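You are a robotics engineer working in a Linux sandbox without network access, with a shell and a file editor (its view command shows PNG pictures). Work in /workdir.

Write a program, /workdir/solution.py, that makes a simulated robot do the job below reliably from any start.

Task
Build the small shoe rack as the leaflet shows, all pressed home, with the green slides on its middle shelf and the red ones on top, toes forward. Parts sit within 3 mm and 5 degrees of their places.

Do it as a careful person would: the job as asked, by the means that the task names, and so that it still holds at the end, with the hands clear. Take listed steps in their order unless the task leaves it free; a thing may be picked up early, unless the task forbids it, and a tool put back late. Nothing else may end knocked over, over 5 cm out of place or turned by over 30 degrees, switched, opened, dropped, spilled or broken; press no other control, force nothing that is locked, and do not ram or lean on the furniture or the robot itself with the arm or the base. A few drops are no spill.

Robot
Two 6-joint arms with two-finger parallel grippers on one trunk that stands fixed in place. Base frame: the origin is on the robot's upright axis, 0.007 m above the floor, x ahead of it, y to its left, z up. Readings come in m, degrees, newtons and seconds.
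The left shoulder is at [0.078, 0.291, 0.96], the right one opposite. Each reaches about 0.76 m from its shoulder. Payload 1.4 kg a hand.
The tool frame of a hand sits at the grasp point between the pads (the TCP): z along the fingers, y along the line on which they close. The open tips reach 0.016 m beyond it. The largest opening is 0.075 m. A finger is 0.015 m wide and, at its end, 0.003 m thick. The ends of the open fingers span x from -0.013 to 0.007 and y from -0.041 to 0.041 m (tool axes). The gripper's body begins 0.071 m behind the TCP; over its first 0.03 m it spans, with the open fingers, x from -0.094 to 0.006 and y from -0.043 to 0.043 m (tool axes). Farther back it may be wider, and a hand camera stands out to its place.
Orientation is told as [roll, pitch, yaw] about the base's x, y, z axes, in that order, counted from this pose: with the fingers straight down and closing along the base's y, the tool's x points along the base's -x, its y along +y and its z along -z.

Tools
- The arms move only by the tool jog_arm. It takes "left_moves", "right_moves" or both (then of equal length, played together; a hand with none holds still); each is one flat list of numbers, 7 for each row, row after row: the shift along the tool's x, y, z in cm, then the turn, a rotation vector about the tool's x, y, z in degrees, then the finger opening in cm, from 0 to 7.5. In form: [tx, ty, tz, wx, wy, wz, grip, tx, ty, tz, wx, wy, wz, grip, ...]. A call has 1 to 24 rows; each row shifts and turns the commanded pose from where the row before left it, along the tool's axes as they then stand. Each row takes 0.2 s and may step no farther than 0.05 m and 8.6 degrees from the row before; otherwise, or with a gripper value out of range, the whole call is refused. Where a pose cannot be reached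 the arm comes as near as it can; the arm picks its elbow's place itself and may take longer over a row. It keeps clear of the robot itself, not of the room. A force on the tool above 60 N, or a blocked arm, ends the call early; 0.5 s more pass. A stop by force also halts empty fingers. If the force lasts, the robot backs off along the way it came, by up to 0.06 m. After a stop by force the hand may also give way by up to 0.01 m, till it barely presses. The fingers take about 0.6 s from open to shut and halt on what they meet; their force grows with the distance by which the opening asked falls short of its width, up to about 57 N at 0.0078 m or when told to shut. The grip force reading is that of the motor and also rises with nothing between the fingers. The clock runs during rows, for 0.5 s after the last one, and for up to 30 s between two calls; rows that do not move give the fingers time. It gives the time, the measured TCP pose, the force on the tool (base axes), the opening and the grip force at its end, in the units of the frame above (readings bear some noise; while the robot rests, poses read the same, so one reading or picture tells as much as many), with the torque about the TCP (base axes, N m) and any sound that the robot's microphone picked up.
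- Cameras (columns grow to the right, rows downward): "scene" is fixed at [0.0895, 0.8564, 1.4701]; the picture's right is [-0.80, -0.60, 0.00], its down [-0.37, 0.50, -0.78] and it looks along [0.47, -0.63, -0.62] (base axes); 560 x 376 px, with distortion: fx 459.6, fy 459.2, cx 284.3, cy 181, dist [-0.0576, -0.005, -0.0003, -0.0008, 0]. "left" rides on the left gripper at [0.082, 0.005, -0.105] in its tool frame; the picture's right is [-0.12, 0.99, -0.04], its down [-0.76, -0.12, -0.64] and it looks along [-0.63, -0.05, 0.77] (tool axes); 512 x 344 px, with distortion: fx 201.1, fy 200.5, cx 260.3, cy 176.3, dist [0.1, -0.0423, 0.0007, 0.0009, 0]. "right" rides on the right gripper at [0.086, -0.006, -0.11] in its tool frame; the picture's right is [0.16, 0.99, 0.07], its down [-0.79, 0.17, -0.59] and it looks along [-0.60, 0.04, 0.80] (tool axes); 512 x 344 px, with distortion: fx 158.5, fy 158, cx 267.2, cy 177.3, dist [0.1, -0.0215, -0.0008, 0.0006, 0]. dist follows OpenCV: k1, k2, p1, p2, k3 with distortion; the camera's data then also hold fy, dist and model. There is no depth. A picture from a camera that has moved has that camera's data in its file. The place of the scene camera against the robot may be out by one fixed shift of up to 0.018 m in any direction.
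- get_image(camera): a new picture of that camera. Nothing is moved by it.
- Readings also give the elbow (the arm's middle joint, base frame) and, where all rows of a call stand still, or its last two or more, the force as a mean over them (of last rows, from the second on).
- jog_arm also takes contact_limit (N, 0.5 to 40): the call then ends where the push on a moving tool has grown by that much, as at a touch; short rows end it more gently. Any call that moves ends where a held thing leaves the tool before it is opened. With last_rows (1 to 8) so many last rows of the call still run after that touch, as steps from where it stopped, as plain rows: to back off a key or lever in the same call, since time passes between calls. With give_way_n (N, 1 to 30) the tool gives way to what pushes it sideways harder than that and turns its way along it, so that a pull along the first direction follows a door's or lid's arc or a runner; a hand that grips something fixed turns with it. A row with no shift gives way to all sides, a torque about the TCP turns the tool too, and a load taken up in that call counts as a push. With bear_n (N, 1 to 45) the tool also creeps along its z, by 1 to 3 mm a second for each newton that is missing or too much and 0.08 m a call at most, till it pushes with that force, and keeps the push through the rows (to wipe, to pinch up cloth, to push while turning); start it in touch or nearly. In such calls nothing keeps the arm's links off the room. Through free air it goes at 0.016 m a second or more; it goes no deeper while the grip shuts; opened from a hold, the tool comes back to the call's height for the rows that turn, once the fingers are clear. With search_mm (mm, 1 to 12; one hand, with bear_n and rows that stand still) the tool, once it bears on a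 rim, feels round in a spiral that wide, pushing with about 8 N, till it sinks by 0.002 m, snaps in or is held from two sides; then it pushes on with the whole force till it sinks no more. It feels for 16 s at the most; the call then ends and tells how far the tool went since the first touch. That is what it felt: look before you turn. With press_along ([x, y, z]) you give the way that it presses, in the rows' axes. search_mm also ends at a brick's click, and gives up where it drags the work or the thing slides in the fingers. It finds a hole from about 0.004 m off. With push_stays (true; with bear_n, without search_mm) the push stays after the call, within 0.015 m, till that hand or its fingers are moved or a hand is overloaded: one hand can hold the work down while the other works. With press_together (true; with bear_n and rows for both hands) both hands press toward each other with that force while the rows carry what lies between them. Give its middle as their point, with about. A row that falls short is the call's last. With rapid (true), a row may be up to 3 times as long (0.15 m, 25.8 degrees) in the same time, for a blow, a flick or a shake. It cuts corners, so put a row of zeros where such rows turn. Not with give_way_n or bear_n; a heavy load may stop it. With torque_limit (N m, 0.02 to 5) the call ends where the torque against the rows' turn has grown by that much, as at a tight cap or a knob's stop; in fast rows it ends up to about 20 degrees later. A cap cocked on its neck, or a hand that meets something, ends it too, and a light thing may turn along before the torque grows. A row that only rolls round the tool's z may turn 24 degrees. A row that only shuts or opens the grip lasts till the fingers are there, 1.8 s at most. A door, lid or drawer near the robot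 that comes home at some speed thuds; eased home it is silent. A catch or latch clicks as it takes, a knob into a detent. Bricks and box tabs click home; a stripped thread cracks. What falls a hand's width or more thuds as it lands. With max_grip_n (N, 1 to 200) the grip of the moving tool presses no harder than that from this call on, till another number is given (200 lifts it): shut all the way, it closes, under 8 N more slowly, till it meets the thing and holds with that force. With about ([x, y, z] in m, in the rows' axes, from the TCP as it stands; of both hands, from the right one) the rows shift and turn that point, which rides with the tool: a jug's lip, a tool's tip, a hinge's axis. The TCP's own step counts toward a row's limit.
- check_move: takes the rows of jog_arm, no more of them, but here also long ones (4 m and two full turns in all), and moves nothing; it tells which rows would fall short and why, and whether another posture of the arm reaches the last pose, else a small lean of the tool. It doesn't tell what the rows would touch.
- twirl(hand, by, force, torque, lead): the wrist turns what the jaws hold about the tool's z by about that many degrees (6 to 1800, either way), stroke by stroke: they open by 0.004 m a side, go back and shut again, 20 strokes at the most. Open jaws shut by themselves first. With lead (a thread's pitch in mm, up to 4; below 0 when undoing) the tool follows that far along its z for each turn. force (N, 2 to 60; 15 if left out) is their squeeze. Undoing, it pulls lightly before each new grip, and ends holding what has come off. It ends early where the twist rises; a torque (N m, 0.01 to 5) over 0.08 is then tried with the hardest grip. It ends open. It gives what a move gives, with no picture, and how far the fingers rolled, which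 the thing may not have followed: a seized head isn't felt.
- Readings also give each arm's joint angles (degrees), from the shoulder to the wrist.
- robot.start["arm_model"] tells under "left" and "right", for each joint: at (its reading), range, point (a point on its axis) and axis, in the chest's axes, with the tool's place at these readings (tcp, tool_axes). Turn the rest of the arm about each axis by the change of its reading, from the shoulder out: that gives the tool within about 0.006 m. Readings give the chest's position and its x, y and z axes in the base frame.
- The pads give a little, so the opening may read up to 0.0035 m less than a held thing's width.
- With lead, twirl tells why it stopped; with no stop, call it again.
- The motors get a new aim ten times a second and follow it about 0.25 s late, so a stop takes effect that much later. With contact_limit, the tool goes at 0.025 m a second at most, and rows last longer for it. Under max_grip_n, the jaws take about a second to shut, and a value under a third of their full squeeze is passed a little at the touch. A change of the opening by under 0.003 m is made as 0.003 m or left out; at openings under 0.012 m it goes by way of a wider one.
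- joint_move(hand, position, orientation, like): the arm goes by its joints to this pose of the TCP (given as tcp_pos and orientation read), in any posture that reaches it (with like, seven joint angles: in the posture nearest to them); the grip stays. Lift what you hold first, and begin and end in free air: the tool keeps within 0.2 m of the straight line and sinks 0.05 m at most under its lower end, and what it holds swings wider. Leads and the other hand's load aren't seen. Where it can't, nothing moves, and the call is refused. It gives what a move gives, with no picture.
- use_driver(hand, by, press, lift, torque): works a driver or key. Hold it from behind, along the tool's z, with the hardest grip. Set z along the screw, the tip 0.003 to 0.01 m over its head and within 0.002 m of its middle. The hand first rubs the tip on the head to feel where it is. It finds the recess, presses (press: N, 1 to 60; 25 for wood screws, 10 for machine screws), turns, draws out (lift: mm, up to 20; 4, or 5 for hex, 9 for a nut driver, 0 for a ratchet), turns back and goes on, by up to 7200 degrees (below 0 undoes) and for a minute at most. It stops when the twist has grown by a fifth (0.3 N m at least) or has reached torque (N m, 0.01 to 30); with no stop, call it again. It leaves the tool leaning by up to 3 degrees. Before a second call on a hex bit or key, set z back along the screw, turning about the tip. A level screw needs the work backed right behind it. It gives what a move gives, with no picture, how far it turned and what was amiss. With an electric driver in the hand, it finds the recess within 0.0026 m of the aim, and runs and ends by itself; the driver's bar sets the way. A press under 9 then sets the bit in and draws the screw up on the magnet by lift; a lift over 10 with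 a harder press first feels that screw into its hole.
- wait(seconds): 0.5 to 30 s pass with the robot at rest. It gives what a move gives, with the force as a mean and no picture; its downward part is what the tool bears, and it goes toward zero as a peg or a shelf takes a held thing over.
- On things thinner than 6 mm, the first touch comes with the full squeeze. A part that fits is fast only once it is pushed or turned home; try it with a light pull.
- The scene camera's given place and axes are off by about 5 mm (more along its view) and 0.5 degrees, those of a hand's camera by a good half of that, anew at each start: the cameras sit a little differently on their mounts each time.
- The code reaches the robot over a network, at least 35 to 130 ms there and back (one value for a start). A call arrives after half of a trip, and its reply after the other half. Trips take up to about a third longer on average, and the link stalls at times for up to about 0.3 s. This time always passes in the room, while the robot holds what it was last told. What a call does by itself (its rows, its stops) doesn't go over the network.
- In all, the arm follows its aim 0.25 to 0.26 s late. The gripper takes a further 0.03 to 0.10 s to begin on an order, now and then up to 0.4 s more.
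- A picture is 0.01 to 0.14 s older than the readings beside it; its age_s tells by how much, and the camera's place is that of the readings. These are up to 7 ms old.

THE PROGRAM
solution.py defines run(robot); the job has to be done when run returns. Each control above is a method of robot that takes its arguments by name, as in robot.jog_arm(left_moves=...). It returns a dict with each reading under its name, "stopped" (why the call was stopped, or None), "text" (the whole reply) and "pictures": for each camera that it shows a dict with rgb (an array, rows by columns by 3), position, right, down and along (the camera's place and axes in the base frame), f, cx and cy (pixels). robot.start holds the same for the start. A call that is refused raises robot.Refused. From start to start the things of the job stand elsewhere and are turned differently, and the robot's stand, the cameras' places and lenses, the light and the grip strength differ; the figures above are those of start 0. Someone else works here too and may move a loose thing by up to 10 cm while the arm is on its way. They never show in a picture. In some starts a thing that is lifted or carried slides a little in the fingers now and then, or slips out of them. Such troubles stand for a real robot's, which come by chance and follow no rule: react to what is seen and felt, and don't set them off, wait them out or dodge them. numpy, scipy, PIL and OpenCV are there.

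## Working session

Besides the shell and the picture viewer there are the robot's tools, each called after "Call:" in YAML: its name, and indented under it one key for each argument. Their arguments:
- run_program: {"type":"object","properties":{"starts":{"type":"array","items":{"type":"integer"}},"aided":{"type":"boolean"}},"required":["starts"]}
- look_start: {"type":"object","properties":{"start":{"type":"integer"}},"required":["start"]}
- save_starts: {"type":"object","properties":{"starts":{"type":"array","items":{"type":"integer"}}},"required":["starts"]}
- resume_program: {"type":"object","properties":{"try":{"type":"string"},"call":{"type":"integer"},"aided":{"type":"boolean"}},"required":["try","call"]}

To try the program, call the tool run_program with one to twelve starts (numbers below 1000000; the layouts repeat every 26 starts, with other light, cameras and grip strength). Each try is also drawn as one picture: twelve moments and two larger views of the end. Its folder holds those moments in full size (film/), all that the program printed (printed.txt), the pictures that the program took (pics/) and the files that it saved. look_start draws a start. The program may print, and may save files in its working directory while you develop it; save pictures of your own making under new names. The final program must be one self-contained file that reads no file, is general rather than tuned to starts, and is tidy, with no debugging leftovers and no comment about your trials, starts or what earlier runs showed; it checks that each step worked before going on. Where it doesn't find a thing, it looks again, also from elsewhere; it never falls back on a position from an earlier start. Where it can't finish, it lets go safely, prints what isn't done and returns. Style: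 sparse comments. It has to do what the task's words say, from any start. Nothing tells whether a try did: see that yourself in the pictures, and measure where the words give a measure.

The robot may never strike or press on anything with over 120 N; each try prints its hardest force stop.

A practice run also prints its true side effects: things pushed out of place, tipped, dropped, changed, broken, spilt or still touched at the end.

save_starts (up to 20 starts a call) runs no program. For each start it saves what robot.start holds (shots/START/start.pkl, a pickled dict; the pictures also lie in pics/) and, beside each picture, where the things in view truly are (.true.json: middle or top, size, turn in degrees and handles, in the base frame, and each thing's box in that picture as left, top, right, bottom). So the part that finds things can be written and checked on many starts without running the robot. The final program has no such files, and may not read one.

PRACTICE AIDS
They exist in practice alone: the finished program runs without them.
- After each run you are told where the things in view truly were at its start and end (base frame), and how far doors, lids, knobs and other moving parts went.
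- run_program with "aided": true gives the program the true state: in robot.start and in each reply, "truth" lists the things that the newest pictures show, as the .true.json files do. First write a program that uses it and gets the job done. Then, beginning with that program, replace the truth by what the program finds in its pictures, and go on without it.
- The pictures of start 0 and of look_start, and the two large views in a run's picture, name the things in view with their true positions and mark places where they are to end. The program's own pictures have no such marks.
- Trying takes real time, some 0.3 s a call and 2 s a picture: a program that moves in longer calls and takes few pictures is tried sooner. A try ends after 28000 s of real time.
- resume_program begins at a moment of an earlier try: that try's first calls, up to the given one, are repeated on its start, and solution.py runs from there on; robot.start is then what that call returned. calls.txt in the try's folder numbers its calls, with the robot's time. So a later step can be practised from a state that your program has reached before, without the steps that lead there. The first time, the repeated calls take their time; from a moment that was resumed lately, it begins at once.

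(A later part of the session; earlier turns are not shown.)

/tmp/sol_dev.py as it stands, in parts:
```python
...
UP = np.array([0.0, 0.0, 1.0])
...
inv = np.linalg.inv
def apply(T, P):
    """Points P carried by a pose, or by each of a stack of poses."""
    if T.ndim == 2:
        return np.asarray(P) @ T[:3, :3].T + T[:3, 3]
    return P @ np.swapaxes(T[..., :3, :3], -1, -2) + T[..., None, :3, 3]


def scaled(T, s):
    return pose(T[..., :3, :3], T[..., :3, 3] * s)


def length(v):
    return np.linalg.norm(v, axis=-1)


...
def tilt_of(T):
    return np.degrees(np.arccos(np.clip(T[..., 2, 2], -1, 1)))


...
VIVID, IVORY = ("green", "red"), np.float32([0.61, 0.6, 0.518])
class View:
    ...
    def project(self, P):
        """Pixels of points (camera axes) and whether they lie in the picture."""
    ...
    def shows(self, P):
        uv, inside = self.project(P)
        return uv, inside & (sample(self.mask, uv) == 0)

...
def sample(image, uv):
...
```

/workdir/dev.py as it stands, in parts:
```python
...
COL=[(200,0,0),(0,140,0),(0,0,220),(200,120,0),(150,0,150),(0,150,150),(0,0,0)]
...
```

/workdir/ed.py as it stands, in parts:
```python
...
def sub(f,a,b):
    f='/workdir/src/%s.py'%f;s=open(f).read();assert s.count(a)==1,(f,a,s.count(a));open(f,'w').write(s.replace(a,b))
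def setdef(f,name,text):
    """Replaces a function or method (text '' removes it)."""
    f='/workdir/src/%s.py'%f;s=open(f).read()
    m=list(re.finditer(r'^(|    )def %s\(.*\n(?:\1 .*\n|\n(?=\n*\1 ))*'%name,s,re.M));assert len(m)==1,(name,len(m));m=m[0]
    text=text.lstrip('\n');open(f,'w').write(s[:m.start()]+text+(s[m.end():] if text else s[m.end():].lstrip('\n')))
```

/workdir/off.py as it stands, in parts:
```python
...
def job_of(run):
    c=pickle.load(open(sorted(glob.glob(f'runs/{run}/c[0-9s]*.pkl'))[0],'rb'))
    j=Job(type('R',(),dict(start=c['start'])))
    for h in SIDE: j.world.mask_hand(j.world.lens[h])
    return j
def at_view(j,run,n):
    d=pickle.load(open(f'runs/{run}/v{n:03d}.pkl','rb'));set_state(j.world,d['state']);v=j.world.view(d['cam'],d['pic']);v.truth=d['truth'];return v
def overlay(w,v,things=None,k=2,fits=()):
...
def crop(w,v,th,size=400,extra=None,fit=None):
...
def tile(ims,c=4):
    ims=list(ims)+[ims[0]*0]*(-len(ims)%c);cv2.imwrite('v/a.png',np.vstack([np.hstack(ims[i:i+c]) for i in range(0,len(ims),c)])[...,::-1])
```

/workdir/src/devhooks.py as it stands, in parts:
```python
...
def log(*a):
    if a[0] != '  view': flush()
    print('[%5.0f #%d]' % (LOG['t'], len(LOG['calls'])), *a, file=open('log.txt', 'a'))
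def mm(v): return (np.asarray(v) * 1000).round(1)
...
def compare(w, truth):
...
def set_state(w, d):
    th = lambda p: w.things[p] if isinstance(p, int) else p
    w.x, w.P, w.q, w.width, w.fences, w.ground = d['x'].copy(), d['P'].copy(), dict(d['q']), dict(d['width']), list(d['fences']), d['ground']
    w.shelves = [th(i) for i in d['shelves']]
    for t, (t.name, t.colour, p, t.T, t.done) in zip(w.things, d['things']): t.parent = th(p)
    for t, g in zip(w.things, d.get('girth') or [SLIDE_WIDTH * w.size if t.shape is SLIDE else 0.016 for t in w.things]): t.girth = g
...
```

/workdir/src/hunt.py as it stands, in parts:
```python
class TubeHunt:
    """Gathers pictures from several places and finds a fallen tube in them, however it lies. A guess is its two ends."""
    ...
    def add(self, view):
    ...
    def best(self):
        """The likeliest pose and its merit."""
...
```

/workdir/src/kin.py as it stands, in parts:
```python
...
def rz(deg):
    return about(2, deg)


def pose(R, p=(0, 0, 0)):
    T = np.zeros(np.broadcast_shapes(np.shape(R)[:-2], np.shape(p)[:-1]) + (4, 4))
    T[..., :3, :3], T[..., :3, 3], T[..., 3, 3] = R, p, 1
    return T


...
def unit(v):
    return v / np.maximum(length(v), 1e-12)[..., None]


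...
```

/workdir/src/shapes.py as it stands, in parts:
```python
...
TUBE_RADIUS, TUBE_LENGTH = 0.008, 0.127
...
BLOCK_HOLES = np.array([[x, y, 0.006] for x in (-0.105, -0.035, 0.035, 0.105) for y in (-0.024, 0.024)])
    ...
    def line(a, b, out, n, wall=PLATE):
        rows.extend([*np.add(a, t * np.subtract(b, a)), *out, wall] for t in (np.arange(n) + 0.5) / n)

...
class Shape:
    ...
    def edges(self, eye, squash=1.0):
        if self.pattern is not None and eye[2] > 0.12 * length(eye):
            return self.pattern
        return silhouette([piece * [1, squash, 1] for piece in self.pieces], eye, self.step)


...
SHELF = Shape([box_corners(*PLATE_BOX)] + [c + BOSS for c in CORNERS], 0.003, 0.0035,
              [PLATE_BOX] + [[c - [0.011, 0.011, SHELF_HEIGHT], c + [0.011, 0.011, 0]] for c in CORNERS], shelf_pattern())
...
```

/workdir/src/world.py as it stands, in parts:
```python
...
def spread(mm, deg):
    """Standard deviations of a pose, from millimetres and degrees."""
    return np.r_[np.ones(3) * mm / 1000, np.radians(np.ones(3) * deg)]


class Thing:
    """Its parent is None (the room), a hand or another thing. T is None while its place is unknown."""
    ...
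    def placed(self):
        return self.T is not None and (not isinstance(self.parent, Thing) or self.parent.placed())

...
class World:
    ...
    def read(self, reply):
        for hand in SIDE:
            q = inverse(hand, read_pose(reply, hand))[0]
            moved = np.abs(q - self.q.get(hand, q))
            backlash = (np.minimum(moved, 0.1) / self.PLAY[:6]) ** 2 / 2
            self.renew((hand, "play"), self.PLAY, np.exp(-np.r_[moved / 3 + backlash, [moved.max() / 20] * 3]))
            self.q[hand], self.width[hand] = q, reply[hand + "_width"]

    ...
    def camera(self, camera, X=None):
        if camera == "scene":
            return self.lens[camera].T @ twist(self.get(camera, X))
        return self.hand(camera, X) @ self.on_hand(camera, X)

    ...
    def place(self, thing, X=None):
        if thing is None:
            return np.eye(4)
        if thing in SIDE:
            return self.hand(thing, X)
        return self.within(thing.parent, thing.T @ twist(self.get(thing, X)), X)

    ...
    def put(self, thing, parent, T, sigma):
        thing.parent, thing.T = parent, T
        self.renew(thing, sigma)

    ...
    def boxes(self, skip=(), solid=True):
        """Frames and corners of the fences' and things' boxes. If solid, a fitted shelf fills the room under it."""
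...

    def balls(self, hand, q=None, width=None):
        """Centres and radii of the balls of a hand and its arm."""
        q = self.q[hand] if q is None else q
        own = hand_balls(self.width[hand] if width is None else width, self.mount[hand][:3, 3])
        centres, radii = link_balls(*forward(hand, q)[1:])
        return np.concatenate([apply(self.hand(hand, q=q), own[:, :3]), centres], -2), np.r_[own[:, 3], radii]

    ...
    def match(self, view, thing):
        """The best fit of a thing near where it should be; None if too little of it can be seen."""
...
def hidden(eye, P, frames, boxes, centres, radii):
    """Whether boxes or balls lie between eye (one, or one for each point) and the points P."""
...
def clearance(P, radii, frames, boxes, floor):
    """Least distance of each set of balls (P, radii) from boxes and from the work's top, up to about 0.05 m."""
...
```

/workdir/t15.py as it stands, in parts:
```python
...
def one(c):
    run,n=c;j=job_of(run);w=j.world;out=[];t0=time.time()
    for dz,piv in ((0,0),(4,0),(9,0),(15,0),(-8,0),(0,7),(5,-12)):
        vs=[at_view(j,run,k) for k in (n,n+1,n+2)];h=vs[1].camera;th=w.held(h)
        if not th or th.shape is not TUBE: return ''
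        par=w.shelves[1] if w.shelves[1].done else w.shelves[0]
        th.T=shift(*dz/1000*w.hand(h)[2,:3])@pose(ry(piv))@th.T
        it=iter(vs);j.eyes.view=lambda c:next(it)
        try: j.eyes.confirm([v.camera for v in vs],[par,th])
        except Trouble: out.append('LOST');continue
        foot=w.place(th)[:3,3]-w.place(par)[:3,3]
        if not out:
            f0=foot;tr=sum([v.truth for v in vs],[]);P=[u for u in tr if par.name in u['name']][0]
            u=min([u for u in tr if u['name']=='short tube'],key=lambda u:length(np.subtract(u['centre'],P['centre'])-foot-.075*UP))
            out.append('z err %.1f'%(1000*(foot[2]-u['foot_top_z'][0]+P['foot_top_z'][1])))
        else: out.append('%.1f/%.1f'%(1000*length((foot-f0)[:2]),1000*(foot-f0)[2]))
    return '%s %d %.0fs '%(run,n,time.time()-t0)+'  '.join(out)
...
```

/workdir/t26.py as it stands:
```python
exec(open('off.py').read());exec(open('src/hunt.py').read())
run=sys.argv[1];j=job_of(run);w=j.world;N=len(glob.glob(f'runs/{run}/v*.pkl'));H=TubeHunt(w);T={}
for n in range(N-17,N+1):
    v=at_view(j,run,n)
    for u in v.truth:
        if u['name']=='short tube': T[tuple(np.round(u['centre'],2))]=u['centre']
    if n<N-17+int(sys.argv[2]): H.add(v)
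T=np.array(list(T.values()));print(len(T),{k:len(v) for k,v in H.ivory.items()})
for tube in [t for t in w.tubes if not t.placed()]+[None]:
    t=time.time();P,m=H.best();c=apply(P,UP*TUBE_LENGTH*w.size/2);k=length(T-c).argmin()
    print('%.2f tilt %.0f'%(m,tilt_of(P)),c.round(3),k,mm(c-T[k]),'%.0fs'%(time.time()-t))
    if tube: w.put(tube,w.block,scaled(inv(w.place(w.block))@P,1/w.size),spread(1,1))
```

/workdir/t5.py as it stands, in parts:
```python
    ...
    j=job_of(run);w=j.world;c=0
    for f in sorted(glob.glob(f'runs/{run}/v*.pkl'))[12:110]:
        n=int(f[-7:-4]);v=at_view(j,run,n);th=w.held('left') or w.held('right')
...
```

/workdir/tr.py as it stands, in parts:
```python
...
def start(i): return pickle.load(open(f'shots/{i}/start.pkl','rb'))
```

```bash
cd /workdir && cp -r src old/src8 && cat tr.py x3.py drop.py && python - <<'E'
s=open('off.py').read()
s=s.replace("""    c=pickle.load(open(sorted(glob.glob(f'runs/{run}/c[0-9s]*.pkl'))[0],'rb'))
""","""    F=sorted(glob.glob(f'runs/{run}/c[0-9s]*.pkl'));c=pickle.load(open(F[0],'rb')) if F else dict(start=start(int(run.split('start')[1])))
""")
open('off.py','w').write(s)
E
for r in 3 7; do python t26.py 037_start$r 9 > /tmp/h$r.txt 2>&1 & done; wait; cat /tmp/h3.txt /tmp/h7.txt
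```

```text
import json,pickle,numpy as np
def truth(i):
    out=[]
    for c in ('scene','left','right'):
        for t in json.load(open(f'shots/{i}/pics/000_{c}.true.json'))['things']:
            if not any(o['name']==t['name'] and o['centre']==t['centre'] for o in out): out.append(t)
    return out
def start(i): return pickle.load(open(f'shots/{i}/start.pkl','rb'))
DROP = dict(rows=None)
def arm_drops():
    osend = Arms.send
    def send(a, paths, *r, **k):
        h = next(iter(paths)); th = a.world.held(h)
        if DROP['rows'] is None or not th or a.opening[h] or r or k: return osend(a, paths, *r, **k)
        p = np.asarray(paths[h])
        if len(p) <= DROP['rows']: DROP['rows'] -= len(p); return osend(a, paths)
        n, DROP['rows'] = DROP['rows'], None
        if n: osend(a, {h: p[:n]})
        a.opening[h] = min(th.girth + 0.03, OPEN); osend(a, {h: p[n:n + 2]}); a.opening[h] = 0; osend(a, {h: [a.aim[h]]})
        log('DROPPED', th.name, a.world.hand(h)[:3, 3]); raise Trouble('test drop')
    Arms.send = send
def run(robot):
    job = dev_job(robot); arm_drops(); w = job.world
    rng = np.random.default_rng(int(1e4 * robot.start['left_tcp_pos'][0])); blue = w.shelves[0]
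    try:
        for k in range(10):
            tube = k not in (1, 4, 8, 9)
            things = [t for t in (w.tubes if tube else w.slides) if t.placed()]
            T = w.facing(blue) @ shift(*CORNERS[k % 4] + UP * STOREY * (k % 2)) if tube else shift(z=STOREY * (1 + k % 2)) @ job.berth(blue, 1)
            DROP['rows'] = int(rng.integers(5, 17))
            try: job.bring(things, blue, T); DROP['rows'] = 0; h = next(h for h in SIDE if w.held(h)); job.arms.relax(h)
            except Trouble as e: log(e); job.draw_back()
        for n, views in enumerate(job.eyes.tour()):
            for v in views:
                for s in w.shelves + [w.block]: w.locate(v, s)
            flush()
    except Exception as e: print(traceback.format_exc())
    finish()
DROP = dict(rows=None)
def arm_drops():
    osend = Arms.send
    def send(a, paths, *r, **k):
        h = next(iter(paths)); th = a.world.held(h)
        if DROP['rows'] is None or not th or a.opening[h] or r or k: return osend(a, paths, *r, **k)
        p = np.asarray(paths[h])
        if len(p) <= DROP['rows']: DROP['rows'] -= len(p); return osend(a, paths)
        n, DROP['rows'] = DROP['rows'], None
        if n: osend(a, {h: p[:n]})
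        a.opening[h] = min(th.girth + 0.03, OPEN); osend(a, {h: p[n:n + 2]}); a.opening[h] = 0; osend(a, {h: [a.aim[h]]})
        log('DROPPED', th.name, a.world.hand(h)[:3, 3]); raise Trouble('test drop')
    Arms.send = send
8 {'scene': 37, 'left': 38, 'right': 40}
0.47 tilt 1 [0.369 0.33  0.829] 7 [-17.   2.  16.] 8s
0.44 tilt 10 [0.398 0.13  0.851] 2 [-13.2  -1.4  10.8] 8s
0.46 tilt 2 [0.369 0.33  0.829] 7 [-17.2   1.6  16.4] 8s
0.47 tilt 44 [0.373 0.095 0.857] 3 [-16.7 -14.2  16.8] 8s
0.46 tilt 2 [0.368 0.33  0.828] 7 [-17.5   2.1  15.1] 8s
0.46 tilt 1 [0.368 0.331 0.831] 7 [-18.3   2.9  17.6] 8s
0.45 tilt 2 [0.368 0.33  0.833] 7 [-17.8   2.3  20.3] 8s
8 {'scene': 42, 'left': 14, 'right': 28}
0.54 tilt 41 [0.297 0.03  0.857] 7 [-56.   36.3  39.9] 8s
0.52 tilt 2 [ 0.349 -0.007  0.842] 7 [-3.9 -0.7 24.9] 8s
0.53 tilt 33 [ 0.299 -0.029  0.88 ] 7 [-54.  -22.6  63.1] 8s
0.52 tilt 1 [ 0.349 -0.007  0.843] 7 [-3.8 -0.7 25.5] 9s
0.52 tilt 2 [ 0.349 -0.007  0.843] 7 [-4.3 -0.6 26.2] 9s
0.51 tilt 1 [ 0.349 -0.007  0.828] 7 [-3.9 -0.5 10.7] 9s
0.52 tilt 1 [ 0.349 -0.007  0.843] 7 [-4.3 -0.6 26.4] 9s
```

```bash
cd /workdir && cat > t26.py <<'E'
exec(open('off.py').read());exec(open('src/hunt.py').read())
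run=sys.argv[1];j=job_of(run);w=j.world;N=len(glob.glob(f'runs/{run}/v*.pkl'));T={};found=[];V={}
for n in range(N-17,N+1):
    V[n]=v=at_view(j,run,n)
    for u in v.truth:
        if u['name']=='short tube': T[tuple(np.round(u['centre'],2))]=u['centre']
        if 'blue' in u['name']: off=apply(w.place(w.shelves[0]),SHELF.middle*w.size)-u['centre']
T=np.array(list(T.values()))+off
lost=[t for t in w.tubes if t.parent is None]
print('known',[int(length(T-apply(w.place(t),UP*TUBE_LENGTH*w.size/2)).argmin()) for t in w.tubes if t not in lost])
def place_found():
    for t,P in zip(lost,found): w.put(t,w.block,scaled(inv(w.place(w.block))@P,1/w.size),spread(1,1))
for k in range(len(lost)+1):
    H=TubeHunt(w)
    for n in list(V)[:int(sys.argv[2])]:
        set_state(w,pickle.load(open(f'runs/{run}/v{n:03d}.pkl','rb'))['state']);place_found();H.add(V[n])
    t=time.time();P,m=H.best();c=apply(P,UP*TUBE_LENGTH*w.size/2);k=length(T-c).argmin();e=(c-T[k])@P[:3,:3];found.append(P)
    print('%.2f tilt %.0f'%(m,tilt_of(P)),c.round(3),k,'across',mm(length(e[:2])),'along',mm(e[2]),'%.0fs'%(time.time()-t))
ims=[]
for n in [n for n in list(V)[:9] if V[n].camera!='scene']:
    v=at_view(j,run,n);im=v.rgb.copy()
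    for k,P in enumerate(found):
        uv=v.project(apply(inv(w.camera(v.camera))@P,np.array([0*UP,UP*TUBE_LENGTH*w.size])))[0].round().astype(int)
        cv2.line(im,tuple(uv[0].tolist()),tuple(uv[1].tolist()),COL[k%7],1)
    ims.append(im[::-1,::-1])
tile(ims,3);os.rename('v/a.png',f'v/h{run[9:]}.png')
E
for r in 3 7; do python t26.py 037_start$r 9 > /tmp/h$r.txt 2>&1 & done; wait; for r in 12 22; do python t26.py 037_start$r 9 > /tmp/h$r.txt 2>&1 & done; wait; cat /tmp/h{3,7,12,22}.txt
```

```text
known [1, 0]
0.46 tilt 1 [0.369 0.33  0.83 ] 7 across 2.0 along 14.6 9s
0.43 tilt 48 [0.419 0.087 0.842] 3 across 39.0 along -31.7 8s
0.41 tilt 30 [0.369 0.111 0.873] 3 across 13.7 along 28.3 8s
0.43 tilt 18 [0.397 0.132 0.862] 2 across 6.8 along 18.3 8s
0.43 tilt 42 [0.376 0.186 0.852] 2 across 35.8 along 45.4 8s
0.39 tilt 69 [0.201 0.404 0.773] 7 across 161.7 along -99.5 8s
0.42 tilt 31 [0.217 0.371 0.827] 7 across 148.1 along 60.6 8s
known [5, 0]
0.55 tilt 43 [0.317 0.016 0.835] 7 across 15.8 along 40.3 9s
0.47 tilt 26 [ 0.304 -0.033  0.882] 7 across 49.3 along 68.1 9s
0.46 tilt 0 [ 0.431 -0.095  0.813] 2 across 0.5 along 3.1 9s
0.43 tilt 14 [ 0.27  -0.006  0.909] 7 across 61.4 along 105.3 9s
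0.51 tilt 13 [0.271 0.048 0.913] 7 across 71.5 along 115.2 9s
0.43 tilt 21 [ 0.348 -0.013  0.853] 7 across 6.9 along 37.2 9s
0.37 tilt 46 [0.34  0.024 0.837] 7 across 19.8 along 32.7 9s
known [3, 1, 0, 7, 6]
0.50 tilt 10 [0.193 0.247 0.735] 4 across 279.7 along -38.6 7s
0.64 tilt 16 [0.186 0.28  0.778] 4 across 299.9 along 35.5 7s
0.55 tilt 40 [0.303 0.064 0.857] 5 across 31.4 along 38.0 7s
0.58 tilt 8 [0.177 0.321 0.845] 5 across 331.7 along 43.2 7s
known [1, 0]
0.63 tilt 13 [0.365 0.18  0.851] 2 across 2.4 along 38.9 7s
0.66 tilt 25 [0.365 0.306 0.832] 7 across 9.2 along -4.0 7s
0.62 tilt 8 [0.418 0.031 0.839] 4 across 2.7 along 7.0 7s
0.62 tilt 25 [0.198 0.389 0.821] 7 across 188.6 along -33.0 7s
0.60 tilt 25 [0.362 0.372 0.84 ] 7 across 74.4 along -20.4 7s
0.59 tilt 20 [0.223 0.263 0.837] 7 across 143.3 along 25.2 9s
0.58 tilt 19 [0.514 0.297 0.858] 6 across 76.1 along 93.4 9s
```

View /workdir/v/h3.png

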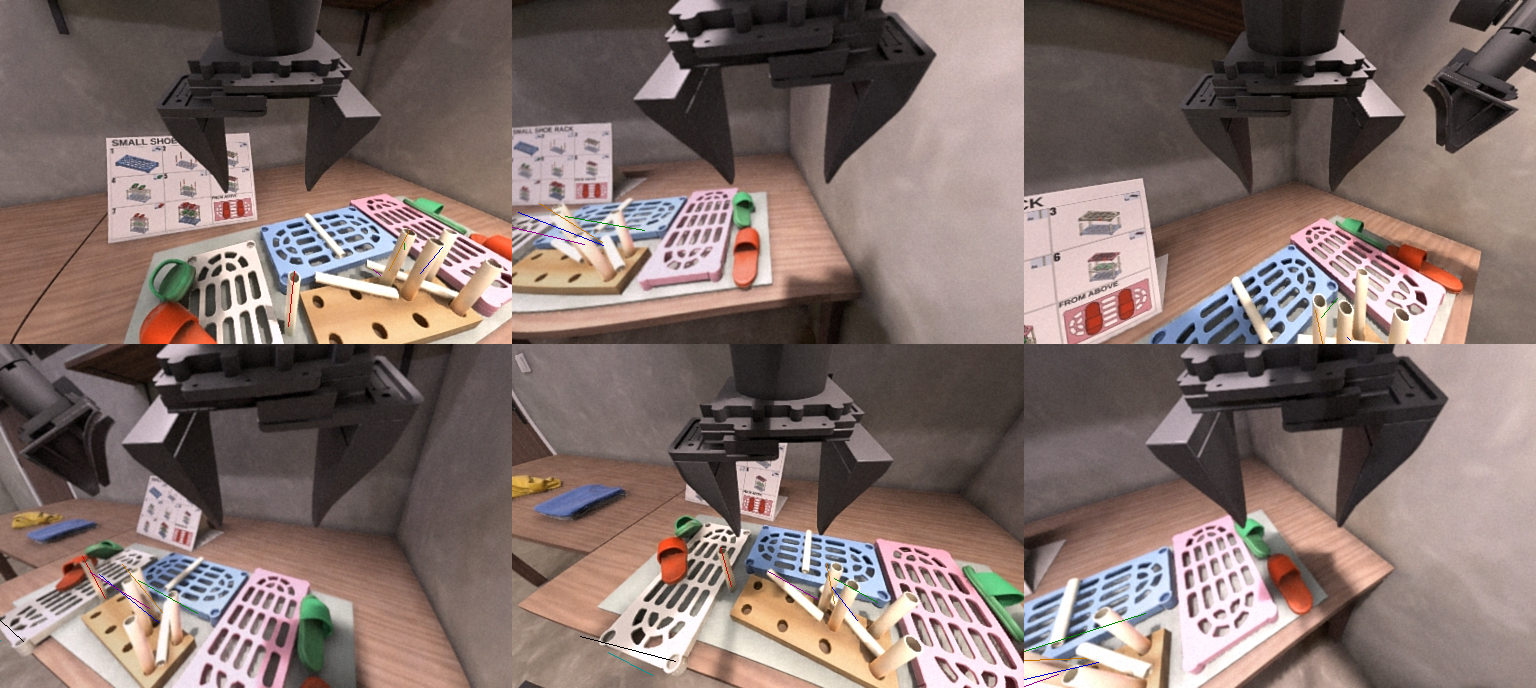

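```bash
cd /workdir && sed -n 1,167p src/cam.py
```

```text
# ---------------------------------------------------------------- pictures

TINTS = {"blue": (-0.6, 0.3, 1.0), "cream": (0.6, 0.3, 0.1), "pink": (0.9, -0.6, 0.4),
         "green": (-0.8, 1.4, -0.6), "red": (1.0, -0.9, -0.1), "wood": (0.8, 0.4, -1.2), "pale": (0.2, 0.4, 0.4)}
VIVID, IVORY = ("green", "red"), np.float32([0.61, 0.6, 0.518])


class View:
    """One picture, its lens and the camera's pose as the robot reports it."""

    def __init__(self, camera, picture):
        self.camera = camera
        self.rgb = np.ascontiguousarray(picture["rgb"], np.uint8)
        self.h, self.w = self.rgb.shape[:2]
        u, _, vt = np.linalg.svd(np.array([picture["right"], picture["down"], picture["along"]], float).T)
        self.T = pose(u @ vt, picture["position"])
        self.f = np.float32([picture["f"], picture.get("fy", picture["f"])])
        self.c = np.float32([picture["cx"], picture["cy"]])
        self.dist = [float(k) for k in picture.get("dist", np.zeros(5))]
        self.soft = cv2.GaussianBlur(self.rgb.astype(np.float32), (0, 0), 0.6)
        self.mask = np.zeros((self.h, self.w), np.uint8)
        r = np.linspace(0, 3, 600)
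        bent = self.bend(r, 0 * r, r * r)[0]
        self.rim = float(r[np.argmax(np.r_[np.diff(bent) < 0.002, True])] ** 2)

    def bend(self, x, y, r2):
        k1, k2, p1, p2, k3 = self.dist
        k = 1 + r2 * (k1 + r2 * (k2 + r2 * k3))
        return x * k + 2 * p1 * x * y + p2 * (r2 + 2 * x * x), y * k + p1 * (r2 + 2 * y * y) + 2 * p2 * x * y

    def project(self, P):
        """Pixels of points (camera axes) and whether they lie in the picture."""
        z = np.maximum(P[..., 2], 1e-3)
        x, y = np.clip(P[..., 0] / z, -9, 9), np.clip(P[..., 1] / z, -9, 9)
        r2 = x * x + y * y
        u, v = self.bend(x, y, np.minimum(r2, self.rim))
        u, v = u * self.f[0] + self.c[0], v * self.f[1] + self.c[1]
        inside = (u > 3) & (v > 3) & (u < self.w - 4) & (v < self.h - 4)
        return np.stack([u, v], -1), inside & (z > 0.01) & (r2 < 0.9 * self.rim)

    def cover(self, pieces):
        for piece in pieces:
            cv2.fillConvexPoly(self.mask, cv2.convexHull(np.int32(self.project(piece)[0])), 255)
        self.mask = cv2.dilate(self.mask, np.ones((9, 9), np.uint8))

    def shows(self, P):
        uv, inside = self.project(P)
        return uv, inside & (sample(self.mask, uv) == 0)

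    def tinted(self, colour):
        """How much of a colour each pixel has; for a vivid one, whatever the shade. With no colour: less shade, more hue."""
        if colour is None:
            return 2 * self.soft - 1.4 * (self.soft @ IVORY)[..., None] * IVORY
        image = self.soft @ np.float32(TINTS[colour])
        return 300 * image / (self.soft.sum(2) + 30) if colour in VIVID else image


def sample(image, uv):
    flat = np.asarray(uv, np.float32).reshape(-1, 2)
    n = len(flat)
    grid = np.zeros((n + -n % 512 or 512, 2), np.float32)
    grid[:n] = flat
    out = cv2.remap(image, grid.reshape(-1, 512, 2), None, cv2.INTER_LINEAR, borderMode=cv2.BORDER_REPLICATE)
    return out.reshape(len(grid), -1)[:n].reshape(uv.shape[:-1] + image.shape[2:])


def edge_frame(view, T, edges):
    """Pixels of edge points, outward normals there, and how a shift of each point moves it along its normal."""
    P = apply(T, edges[:, :3])
    uv = view.project(P)[0]
    flow = (view.project(P[:, None] + 1e-4 * T[:3, :3].T)[0] - uv[:, None]) / 1e-4
    along = unit(np.einsum("ni,nij->nj", edges[:, 3:6], flow))
    normal = np.stack([along[:, 1], -along[:, 0]], 1)
    slope = np.einsum("nij,nj->ni", flow, normal)
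    way = np.where((slope * edges[:, 6:9]).sum(1) < 0, -1, 1)[:, None]
    return uv, normal * way, slope * way


def find_edges(image, uv, normal, reach, floor):
    """Offset along each normal to where a one-channel image falls most, or a colour image changes most."""
    reach = reach[:, None]
    most = np.ceil(reach.max()) + 1.5
    steps = np.arange(-most, most + 0.1, 0.5)
    line, aside = uv[:, None] + steps[:, None] * normal[:, None], (normal[:, ::-1] * [0.8, -0.8])[:, None]
    profile = (sample(image, line + aside) + sample(image, line - aside)) / 2
    fall = profile[:, :-2] - profile[:, 2:]
    if fall.ndim == 3:
        fall = length(fall)
    a, b, c, at = fall[:, :-2], fall[:, 1:-1], fall[:, 2:], steps[2:-2]
    merit = b * ((b >= a) & (b > c) & (np.abs(at) <= reach)) * (1 - 0.6 * (at / reach) ** 2)
    i, k = np.arange(len(uv)), merit.argmax(1)
    a, b, c = a[i, k], b[i, k], c[i, k]
    offset = at[k] + 0.25 * (a - c) / np.minimum(a - 2 * b + c, -1e-6)
    found = (merit[i, k] > 0) & (b > floor)
    return np.where(found, offset, 0), found * np.clip(b / (3 * floor), 0, 1)


def contrast(view, image, poses, pairs):
    """For each pose, how plainly the inner points of the pairs stand out from the outer ones."""
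    uv, ok = view.shows(apply(np.float32(poses), pairs))
    inner, outer = np.split(sample(image, uv), 2, 1)
    if image.ndim == 3:
        merit = np.tanh(length(inner - outer) / 40) - 0.2
    else:
        merit = np.tanh((inner - outer) / (0.15 * np.abs(inner) + 8))
    return (merit * np.logical_and(*np.split(ok, 2, 1))).mean(1)


def likely_shifts(view, image, T, spread, blur, edges, inset, rng):
    """The few shifts of pose T, drawn from its spread, that suit the picture best."""
    edges = edges[rng.permutation(len(edges))[:140]]
    pairs = np.float32(np.vstack([edges[:, :3] + way * inset * edges[:, 6:9] for way in (-1, 1)]))
    root = np.linalg.cholesky(spread).T

    def merit(Z):
        return contrast(view, image, T @ twist(Z @ root), pairs) - 0.004 * (Z * Z).sum(1)

    Z = np.vstack([np.zeros(6), 1.3 * rng.normal(size=(int(np.clip(200 * blur ** 2, 80, 3000)), 6))])
    score = merit(Z)
    keep = int(np.clip(5 * blur, 3, 24))
    for step in np.geomspace(0.5, min(0.25, 0.2 / blur), 3 if blur < 1 else 6):
        Z = Z[np.argsort(-score)[:keep]]
        tries = Z[:, None] + step * rng.normal(size=(len(Z), 30, 6)) * (np.arange(30) > 0)[:, None]
        score = merit(tries.reshape(-1, 6)).reshape(len(Z), -1)
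        Z, score = tries[np.arange(len(Z)), score.argmax(1)], score.max(1)
        keep = max(3, keep * 3 // 4)
    return Z[np.argsort(-score)[:1 if blur < 1 else 3]] @ root


class Fit:
    """A shift of pose T that puts a shape's edges on the picture's, its information, and the share of edges met."""

    EDGE_NOISE, SHARED_NOISE, FAINTEST = 0.5, 0.1, 2.5

    def __init__(self, view, image, T, spread, visible_edges, start, coarse=False):
        self.count, self.share = 0, 0.0
        # Two further unknowns: how far blur moves every edge, and how much of a thin wall counts to the top.
        prior = np.diag([0.0] * 6 + [1 / 0.25 ** 2, 1 / 0.2 ** 2])
        prior[:6, :6] = inv(spread)
        usual = np.r_[np.zeros(7), 0.25]
        x = np.r_[start, usual[6:]]
        for reach in (5, 3.5, 2.5, 1.5, 1.5):
            at = T @ twist(x)
            edges = visible_edges(at)
            if len(edges) < 12:
                return
            uv, normal, slope = edge_frame(view, at, edges)
            span = np.clip((slope * edges[:, 6:9]).sum(1) * 0.008, 1.5, reach)
            offset, weight = find_edges(image, uv, normal, span, self.FAINTEST)
            if coarse:
                offset += 0.3 + find_edges(view.soft, uv + (offset[:, None] + 0.3) * normal, normal, 0 * span + 1.5, self.FAINTEST)[0]
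            wall = np.maximum(-slope[:, 2] * edges[:, 9], 0)
            J = np.c_[slope @ rot(x[3:6]).T, np.cross(edges[:, :3], slope), np.ones(len(uv)), wall * np.exp(-(wall / 3) ** 2)]
            offset -= J[:, 6:] @ x[6:]
            step, noise = np.zeros(8), self.EDGE_NOISE ** 2 + len(uv) * self.SHARED_NOISE ** 2
            for width in (1.0, 0.5, 0.3, 0.25):
                w = weight / (1 + ((offset - J @ step) / max(reach * width, 0.6)) ** 2) ** 2 / noise
                info = J.T @ (J * w[:, None]) + prior
                step = np.linalg.solve(info, J.T @ (w * offset) - prior @ (x - usual))
            x += step
        self.met = (weight > 0) & (np.abs(offset - J @ step) < np.maximum(0.0005 * length(slope), 0.8))
        self.count, self.share = self.met.sum(), self.met.mean()
        self.shift, self.spread, self.pose = x[:6], inv(info)[:6, :6], T @ twist(x)
        self.surprise = np.sqrt(x[:6] @ prior[:6, :6] @ x[:6])
        self.edges, self.uv, self.normal = edges, uv, normal
```

```bash
cd /workdir && cat > src/hunt.py <<'E'


class TubeHunt:
    """Gathers pictures from several places and finds a fallen tube in them. A guess is the tube's two ends."""

    ALONG = np.float32(np.r_[-0.07, np.linspace(0.06, 0.94, 8), 1.07])[:, None]
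    ACROSS = np.float32([-1.4, -0.6, 0, 0.6, 1.4])[:, None, None, None]

    def __init__(self, world):
        self.world, self.sights, self.ivory = world, [], {}

    def add(self, view):
        world, camera, cream = self.world, self.world.camera(view.camera), self.world.shelves[1]
        self.sights.append((view, np.float32(inv(camera)), hue(view.soft), camera[:3, 3], world.screens(view.camera)))
        fit = cream.placed() and world.match(view, cream)
        if fit and fit.share > 0.6:
            uv = view.project(apply(fit.pose, fit.edges[:, :3] - SHELF.inset * fit.edges[:, 6:9]))[0]
            self.ivory.setdefault(view.camera, []).append(np.median(hue(sample(view.soft, uv)), 0))

    def points(self, ends):
        return np.float32(ends[:, :1] + self.ALONG * (ends[:, 1:] - ends[:, :1]))

    def merit(self, ends, careful):
        """How plainly the pictures show an even bar of the tubes' size and colour between the ends."""
        P, total, count = self.points(ends), 0, 0
        for view, T, image, eye, screens in (sight for sight in self.sights if sight[0].camera in self.ivory):
            C = apply(T, P)
            uv, shown = view.shows(C)
            aside = view.project(C + unit(np.cross(C[:, :1], C[:, -1:])) * np.float32(TUBE_RADIUS * self.world.size))[0] - uv
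            colour = sample(image, uv + self.ACROSS * aside)
            body = colour[:, :, 1:-1]
            sides = np.sqrt(np.tanh(length(body[[1, 3]] - body[[0, 4]]) / 0.25).prod(0))
            uneven = np.square(np.diff(body[1:4], axis=2, append=body[1:4, :, -3:-2])).sum((0, 3)) / 0.3 ** 2
            unlike = np.square((body[2] - np.mean(self.ivory[view.camera], 0)) / np.float32([0.6, 0.6, 0.8])).sum(2)
            tips = np.tanh(length(colour[2][:, [0, -1]] - body[2][:, [0, -1]]) / 0.25)
            signs = np.c_[tips[:, 0], sides / (1 + uneven + unlike ** 2), tips[:, 1]]
            if careful:
                shown &= ~hidden(eye, P.reshape(-1, 3), *screens).reshape(shown.shape)
            total, count = total + shown * signs, count + shown
        signs = total / (count + 1.5)
        return signs[:, 1:-1].mean(1) * (0.2 + np.sqrt(signs[:, 0] * signs[:, -1]))

    def guesses(self, n=12000):
        """Tubes strewn round block and rack, lying or standing on what is under them, and one in each hole of the block."""
        world, rng, long = self.world, self.world.rng, TUBE_LENGTH * self.world.size
        middles = rng.normal((world.place(world.block) + world.place(world.shelves[0]))[:3, 3] / 2, [0.12, 0.16, 0], (n, 3))
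        middles[:, 2] += rng.choice([0.06, 0.2], n)
        ways, arms = rz(rng.uniform(0, 180, n))[..., 0], np.linspace(0.04, 0.5, 7) * long
        near, far = (world.top(middles[:, None] + side * arms[:, None] * ways[:, None]) for side in (-1, 1))
        slopes = (far[:, None] - near[..., None]) / (arms + arms[:, None])
        heights = (near[..., None] + slopes * arms[:, None]).reshape(n, -1)
        middles[:, 2] = heights.max(1) + TUBE_RADIUS
        ways[:, 2] = slopes.reshape(n, -1)[np.arange(n), heights.argmax(1)]
        feet = np.vstack([middles[::6] - TUBE_RADIUS * UP, apply(world.place(world.block), BLOCK_HOLES * world.size)])
        return np.vstack([middles[:, None] + unit(ways)[:, None] * [[-long / 2], [long / 2]], np.stack([feet, feet + long * UP], 1)])

    def ranked(self, ends, careful):
        world = self.world
        ends = ends[clearance(self.points(ends)[:, 3:-3], 0, *world.boxes((), False), world.floor) > 0.003]
        return ends[np.argsort(-self.merit(ends, careful))]

    def best(self):
        """The likeliest pose and its merit."""
        rng, long = self.world.rng, TUBE_LENGTH * self.world.size
        ends = np.vstack([self.ranked(self.guesses(), False)[:150] for _ in range(12)])
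        for keep, step in ((120, 0.004), (60, 0.003), (30, 0.002), (12, 0.001)):
            ends = self.ranked(ends, True)[:keep, None]
            moves = rng.normal(size=(len(ends), 60, 2, 3)) + rng.normal(0, 3, (len(ends), 60, 1, 1)) * unit(np.diff(ends, axis=2))
            tries = np.concatenate([ends, ends + step * moves], 1)
            tries = tries.mean(2, keepdims=True) + unit(np.diff(tries, axis=2)) * [[-long / 2], [long / 2]]
            merits = self.merit(tries.reshape(-1, 2, 3), keep <= 30).reshape(len(ends), -1)
            ends = tries[np.arange(len(ends)), merits.argmax(1)]
        foot, top = ends[merits.max(1).argmax()]
        return pose(Rotation.align_vectors([unit(top - foot)], [UP])[0].as_matrix(), foot), merits.max()


def hue(rgb):
    """Red over green, blue over green and, counting less, brightness, all as logarithms."""
    return np.log(rgb + 10) @ np.float32([[3, 0, 0], [-3, -3, 1], [0, 3, 0]])
E
cat ed.py; python - <<'E'
from ed import *
sub('world','''    def balls(self, hand''','''    def top(self, P):
        """The height of the shelf, block or work under each point."""
        heights = np.full(P.shape[:-1], self.floor)
        for thing in filter(Thing.placed, self.shelves + [self.block]):
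            corner = thing.shape.points.max(0) * self.size
            local = apply(inv(self.place(thing)), P)
            over = (np.abs(local[..., :2]) < corner[:2]).all(-1) & (local[..., 2] > corner[2])
            heights = np.maximum(heights, over * (P[..., 2] - local[..., 2] + corner[2]))
        return heights

    def balls(self, hand''')
E
grep -n "^def apply" -A6 src/kin.py; grep -n "^def length" -A4 src/kin.py
cat > hh.sh <<'E'
for r in 3 7; do python t26.py 037_start$r $1 > /tmp/h$r.txt 2>&1 & done; wait; for r in 12 22; do python t26.py 037_start$r $1 > /tmp/h$r.txt 2>&1 & done; wait; cat /tmp/h{3,7,12,22}.txt
E
bash hh.sh 18
```

```text
import re
def sub(f,a,b):
    f='/workdir/src/%s.py'%f;s=open(f).read();assert s.count(a)==1,(f,a,s.count(a));open(f,'w').write(s.replace(a,b))
def setdef(f,name,text):
    """Replaces a function or method (text '' removes it)."""
    f='/workdir/src/%s.py'%f;s=open(f).read()
    m=list(re.finditer(r'^(|    )def %s\(.*\n(?:\1 .*\n|\n(?=\n*\1 ))*'%name,s,re.M));assert len(m)==1,(name,len(m));m=m[0]
    text=text.lstrip('\n');open(f,'w').write(s[:m.start()]+text+(s[m.end():] if text else s[m.end():].lstrip('\n')))
72:def apply(T, P):
73-    """Points P carried by a pose, or by each of a stack of poses."""
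74-    if T.ndim == 2:
75-        return np.asarray(P) @ T[:3, :3].T + T[:3, 3]
76-    return P @ np.swapaxes(T[..., :3, :3], -1, -2) + T[..., None, :3, 3]
77-
78-
83:def length(v):
84-    return np.linalg.norm(v, axis=-1)
85-
86-
87-def unit(v):
known [1, 0]
0.76 tilt 90 [0.527 0.193 0.788] 5 across 1.4 along 3.9 12s
0.63 tilt 88 [0.398 0.193 0.787] 6 across 4.2 along -3.2 12s
0.45 tilt 90 [0.394 0.081 0.788] 4 across 4.8 along -3.4 12s
0.47 tilt 102 [0.598 0.271 0.766] 5 across 77.5 along 79.7 12s
0.45 tilt 94 [ 0.341 -0.128  0.752] 1 across 83.5 along -166.5 12s
0.41 tilt 88 [0.438 0.367 0.779] 7 across 47.7 along 70.8 12s
0.46 tilt 86 [0.627 0.11  0.761] 5 across 91.9 along -100.4 13s
known [5, 0]
0.66 tilt 92 [ 0.452 -0.013  0.786] 6 across 0.6 along -6.5 12s
0.63 tilt 90 [ 0.579 -0.117  0.787] 4 across 1.1 along 4.4 12s
0.46 tilt 85 [0.693 0.075 0.757] 4 across 174.1 along 146.7 13s
0.40 tilt 92 [ 0.433 -0.23   0.761] 1 across 3.7 along 4.9 12s
0.38 tilt 82 [ 0.665 -0.241  0.772] 4 across 51.6 along -145.6 13s
0.37 tilt 92 [ 0.65  -0.241  0.786] 4 across 45.7 along -138.0 13s
0.34 tilt 92 [ 0.325 -0.055  0.756] 5 across 66.2 along 22.4 13s
known [3, 1, 0, 7, 6]
Traceback (most recent call last):
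  File "/workdir/t26.py", line 17, in <module>
    t=time.time();P,m=H.best();c=apply(P,UP*TUBE_LENGTH*w.size/2);k=length(T-c).argmin();e=(c-T[k])@P[:3,:3];found.append(P)
                      ~~~~~~^^
  File "<string>", line 65, in best
  File "<string>", line 60, in ranked
  File "<string>", line 41, in merit
TypeError: 'float' object is not subscriptable
known [1, 0]
Traceback (most recent call last):
  File "/workdir/t26.py", line 17, in <module>
    t=time.time();P,m=H.best();c=apply(P,UP*TUBE_LENGTH*w.size/2);k=length(T-c).argmin();e=(c-T[k])@P[:3,:3];found.append(P)
                      ~~~~~~^^
  File "<string>", line 65, in best
  File "<string>", line 60, in ranked
  File "<string>", line 41, in merit
TypeError: 'float' object is not subscriptable
```

```bash
cd /workdir && python - <<'E'
from ed import *
sub('hunt','self.world, self.sights, self.ivory = world, [], {}','self.world, self.sights = world, []')
setdef('hunt','add','''
    def add(self, view):
        camera = self.world.camera(view.camera)
        logs = np.log(view.soft + 10) - np.log(IVORY / IVORY[1] * np.percentile(view.soft[..., 1], 93))
        image = np.float32(logs @ [[3, 0, 0], [-3, -3, 1], [0, 3, 0]])  # how hue and brightness differ from a tube's
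        self.sights.append((view, np.float32(inv(camera)), image, camera[:3, 3], self.world.screens(view.camera)))
''')
sub('hunt','(sight for sight in self.sights if sight[0].camera in self.ivory)','self.sights')
sub('hunt','(body[2] - np.mean(self.ivory[view.camera], 0)) / np.float32([0.6, 0.6, 0.8])','body[2] / np.float32([0.9, 0.9, 0.9])')
s=open('src/hunt.py').read();open('src/hunt.py','w').write(s[:s.index('\n\ndef hue')])
E
cat > t31.py <<'E'
exec(open('off.py').read());exec(open('src/hunt.py').read())
run=sys.argv[1];j=job_of(run);w=j.world;N=len(glob.glob(f'runs/{run}/v*.pkl'));T={};H=TubeHunt(w)
for n in range(N-17,N+1):
    v=at_view(j,run,n);H.add(v)
    for u in v.truth:
        if u['name']=='short tube': T[tuple(np.round(u['centre'],2))]=u['centre']
        if 'blue' in u['name']: off=apply(w.place(w.shelves[0]),SHELF.middle*w.size)-u['centre']
print(compare(w,v.truth))
T=np.array(list(T.values()))+off;L=TUBE_LENGTH*w.size;rng=w.rng
known=[int(length(T-apply(w.place(t),UP*L/2)).argmin()) for t in w.tubes if t.placed()];out=[]
for k,c in enumerate(T):
    if k in known: continue
    a=unit(rng.normal(size=(20000,3)));m=c+rng.normal(0,.002,(20000,3));E=np.stack([m-a*L/2,m+a*L/2],1);E=E[np.argsort(-H.merit(E,False))[:300]];M=H.merit(E,True);e=E[M.argmax()];out.append(e)
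    cols=[sample(im,v.project(apply(A,e.mean(0)))[0]) for v,A,im,*_ in H.sights if v.shows(apply(A,e.mean(0)[None]))[1][0]]
    print(k,'%.2f tilt %.0f'%(M.max(),np.degrees(np.arccos(abs(unit(e[1]-e[0])[2])))),c.round(3),len(cols),np.median(cols,0).round(2),np.std(cols,0).round(2))
pickle.dump(out,open(f'/tmp/true_{run}.pkl','wb'))
E
sed 's/t26/t31/g' hh.sh > /tmp/hh.sh; bash /tmp/hh.sh
```

```text
cre [-16.   1.   2.] 0.4 | blu [-15.   2.   2.] 0.1 | pin [-15.   1.   2.] 0.6
2 0.23 tilt 82 [0.396 0.133 0.842] 17 [ 0.44 -0.08 -0.19] [0.15 0.31 0.13]
3 0.25 tilt 56 [0.375 0.111 0.842] 16 [ 0.31 -0.32 -0.19] [0.16 0.35 0.2 ]
4 0.41 tilt 90 [0.395 0.085 0.783] 16 [ 0.2   0.07 -0.01] [0.2  0.42 0.19]
5 0.72 tilt 89 [0.523 0.193 0.787] 16 [-0.05  0.27  0.2 ] [0.11 0.16 0.31]
6 0.60 tilt 89 [0.401 0.196 0.783] 11 [-0.05  0.34  0.27] [0.15 0.11 0.5 ]
7 0.48 tilt 6 [0.371 0.33  0.815] 10 [ 0.05 -0.29 -0.04] [0.23 0.17 0.39]
pin [-4. -2. -1.] 0.3 | cre [-5. -1. -1.] 0.5 | blu [-4. -0. -1.] -0.1
1 0.39 tilt 89 [ 0.427 -0.227  0.759] 11 [ 0.14 -0.37  0.13] [0.11 0.26 0.35]
2 0.32 tilt 11 [ 0.43  -0.095  0.81 ] 15 [ 0.03 -0.59 -0.1 ] [0.16 0.13 0.19]
3 0.23 tilt 88 [ 0.447 -0.104  0.759] 15 [ 0.06 -0.46 -0.2 ] [0.1  0.23 0.29]
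4 0.62 tilt 90 [ 0.574 -0.117  0.787] 15 [-0.09  0.06  0.22] [0.12 0.2  0.12]
6 0.65 tilt 87 [ 0.445 -0.013  0.786] 16 [-0.05  0.25  0.25] [0.03 0.14 0.06]
7 0.28 tilt 68 [ 0.349 -0.006  0.816] 14 [-0.02 -0.58 -0.09] [0.14 0.12 0.1 ]
cre [-2. 27. -2.] 0.3 | blu [ 2.  4. -3.] 0.2 | pin [ 2.  2. -1.] 0.9 | tub [ 2.  1. -2.] 0.1 | gre [ 3.  3. -2.] 0.1 | red [ -6. -17. -21.] -4.3
2 0.05 tilt 85 [ 1.038 -0.043  0.012] 10 [ 0.07 -0.83 -0.43] [0.47 0.66 0.4 ]
4 0.44 tilt 3 [0.374 0.048 0.821] 11 [-0.15 -0.33 -0.15] [0.16 0.03 0.1 ]
5 0.31 tilt 84 [0.316 0.017 0.848] 10 [-0.07 -0.44 -0.31] [0.14 0.05 0.17]
blu [-2.  3. -0.] 0.7 | cre [-0. 49.  0.] 3.4 | pin [ 1.  2. -0.] 1.1 | red [ -7. -26.   5.] 1.8
2 0.38 tilt 9 [0.368 0.186 0.813] 7 [-0.1  -0.12  0.06] [0.04 0.04 0.03]
3 0.50 tilt 82 [0.369 0.054 0.795] 12 [-0.04  0.02  0.04] [0.18 0.27 0.23]
4 0.40 tilt 9 [0.416 0.032 0.832] 12 [-0.11 -0.08  0.06] [0.11 0.07 0.02]
5 0.53 tilt 79 [0.406 0.086 0.789] 12 [-0.22  0.37  0.22] [0.1  0.07 0.07]
6 0.51 tilt 81 [0.569 0.338 0.759] 8 [-0.2  -0.05  0.16] [0.08 0.04 0.11]
7 0.40 tilt 38 [0.364 0.296 0.832] 7 [-0.16 -0.09 -0.01] [0.02 0.02 0.02]
```

```bash
cd /workdir && python - <<'E'
s=open('t26.py').read()
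s=s[:s.index('ims=[]')]+'''ims=[]
for P in found[:6]:
    row=[]
    for n in V:
        v=at_view(j,run,n);t=lost[0];t.parent,t.T=None,P;w.x[w.at[t]]=0
        uv,ok=v.shows(apply(inv(w.camera(v.camera))@P,np.array([0*UP,UP*TUBE_LENGTH*w.size])))
        row.append((ok.all()*length(uv[1]-uv[0]),n,crop(w,v,t,190)))
    ims+=[r[2] for r in sorted(row,reverse=True)[:4]]
tile(ims,8);os.rename('v/a.png',f'v/h{run[9:]}.png')
'''
open('t26.py','w').write(s)
E
bash hh.sh 18
```

```text
<string>:25: RuntimeWarning: divide by zero encountered in scalar divide
known [1, 0]
0.74 tilt 90 [0.527 0.193 0.788] 5 across 1.0 along 4.1 12s
0.62 tilt 88 [0.398 0.194 0.786] 6 across 3.6 along -2.8 12s
0.49 tilt 6 [0.373 0.327 0.81 ] 7 across 3.3 along -5.0 12s
0.44 tilt 91 [ 0.341 -0.13   0.751] 1 across 76.2 along -172.1 12s
0.46 tilt 99 [0.606 0.267 0.756] 5 across 91.9 along 71.2 12s
0.43 tilt 90 [0.394 0.081 0.787] 4 across 4.3 along -3.6 12s
0.41 tilt 90 [0.437 0.369 0.781] 7 across 46.5 along 69.8 12s
known [5, 0]
0.66 tilt 92 [ 0.451 -0.014  0.786] 6 across 0.5 along -6.0 12s
0.64 tilt 90 [ 0.578 -0.117  0.787] 4 across 1.2 along 3.9 12s
0.45 tilt 91 [ 0.654 -0.242  0.783] 4 across 56.5 along -136.9 13s
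0.47 tilt 83 [0.694 0.074 0.758] 4 across 180.4 along 137.8 13s
0.42 tilt 92 [ 0.434 -0.229  0.761] 1 across 3.9 along 5.7 13s
0.38 tilt 69 [ 0.651 -0.146  0.781] 4 across 46.9 along -66.8 13s
0.42 tilt 94 [ 0.643 -0.237  0.792] 4 across 47.2 along -129.2 13s
<string>:25: RuntimeWarning: divide by zero encountered in scalar divide
known [3, 1, 0, 7, 6]
0.56 tilt 84 [ 0.399 -0.034  0.766] 0 across 73.9 along 66.3 14s
0.51 tilt 91 [ 0.409 -0.017  0.767] 4 across 58.6 along -70.5 13s
0.47 tilt 6 [0.375 0.04  0.819] 4 across 7.2 along -3.5 13s
0.45 tilt 9 [0.369 0.059 0.838] 4 across 9.1 along 18.6 13s
<string>:25: RuntimeWarning: divide by zero encountered in scalar divide
known [1, 0]
0.59 tilt 87 [0.406 0.084 0.801] 5 across 12.5 along -1.0 13s
0.52 tilt 3 [0.409 0.025 0.853] 4 across 8.7 along 21.4 13s
0.51 tilt 98 [0.563 0.332 0.781] 6 across 20.8 along -10.5 13s
0.49 tilt 105 [0.473 0.017 0.767] 4 across 79.6 along -36.3 13s
0.49 tilt 87 [0.382 0.115 0.761] 5 across 34.8 along 31.7 13s
0.48 tilt 75 [0.378 0.11  0.779] 5 across 27.7 along 26.7 12s
0.48 tilt 70 [ 0.641 -0.047  0.767] 4 across 181.9 along -166.1 12s
```

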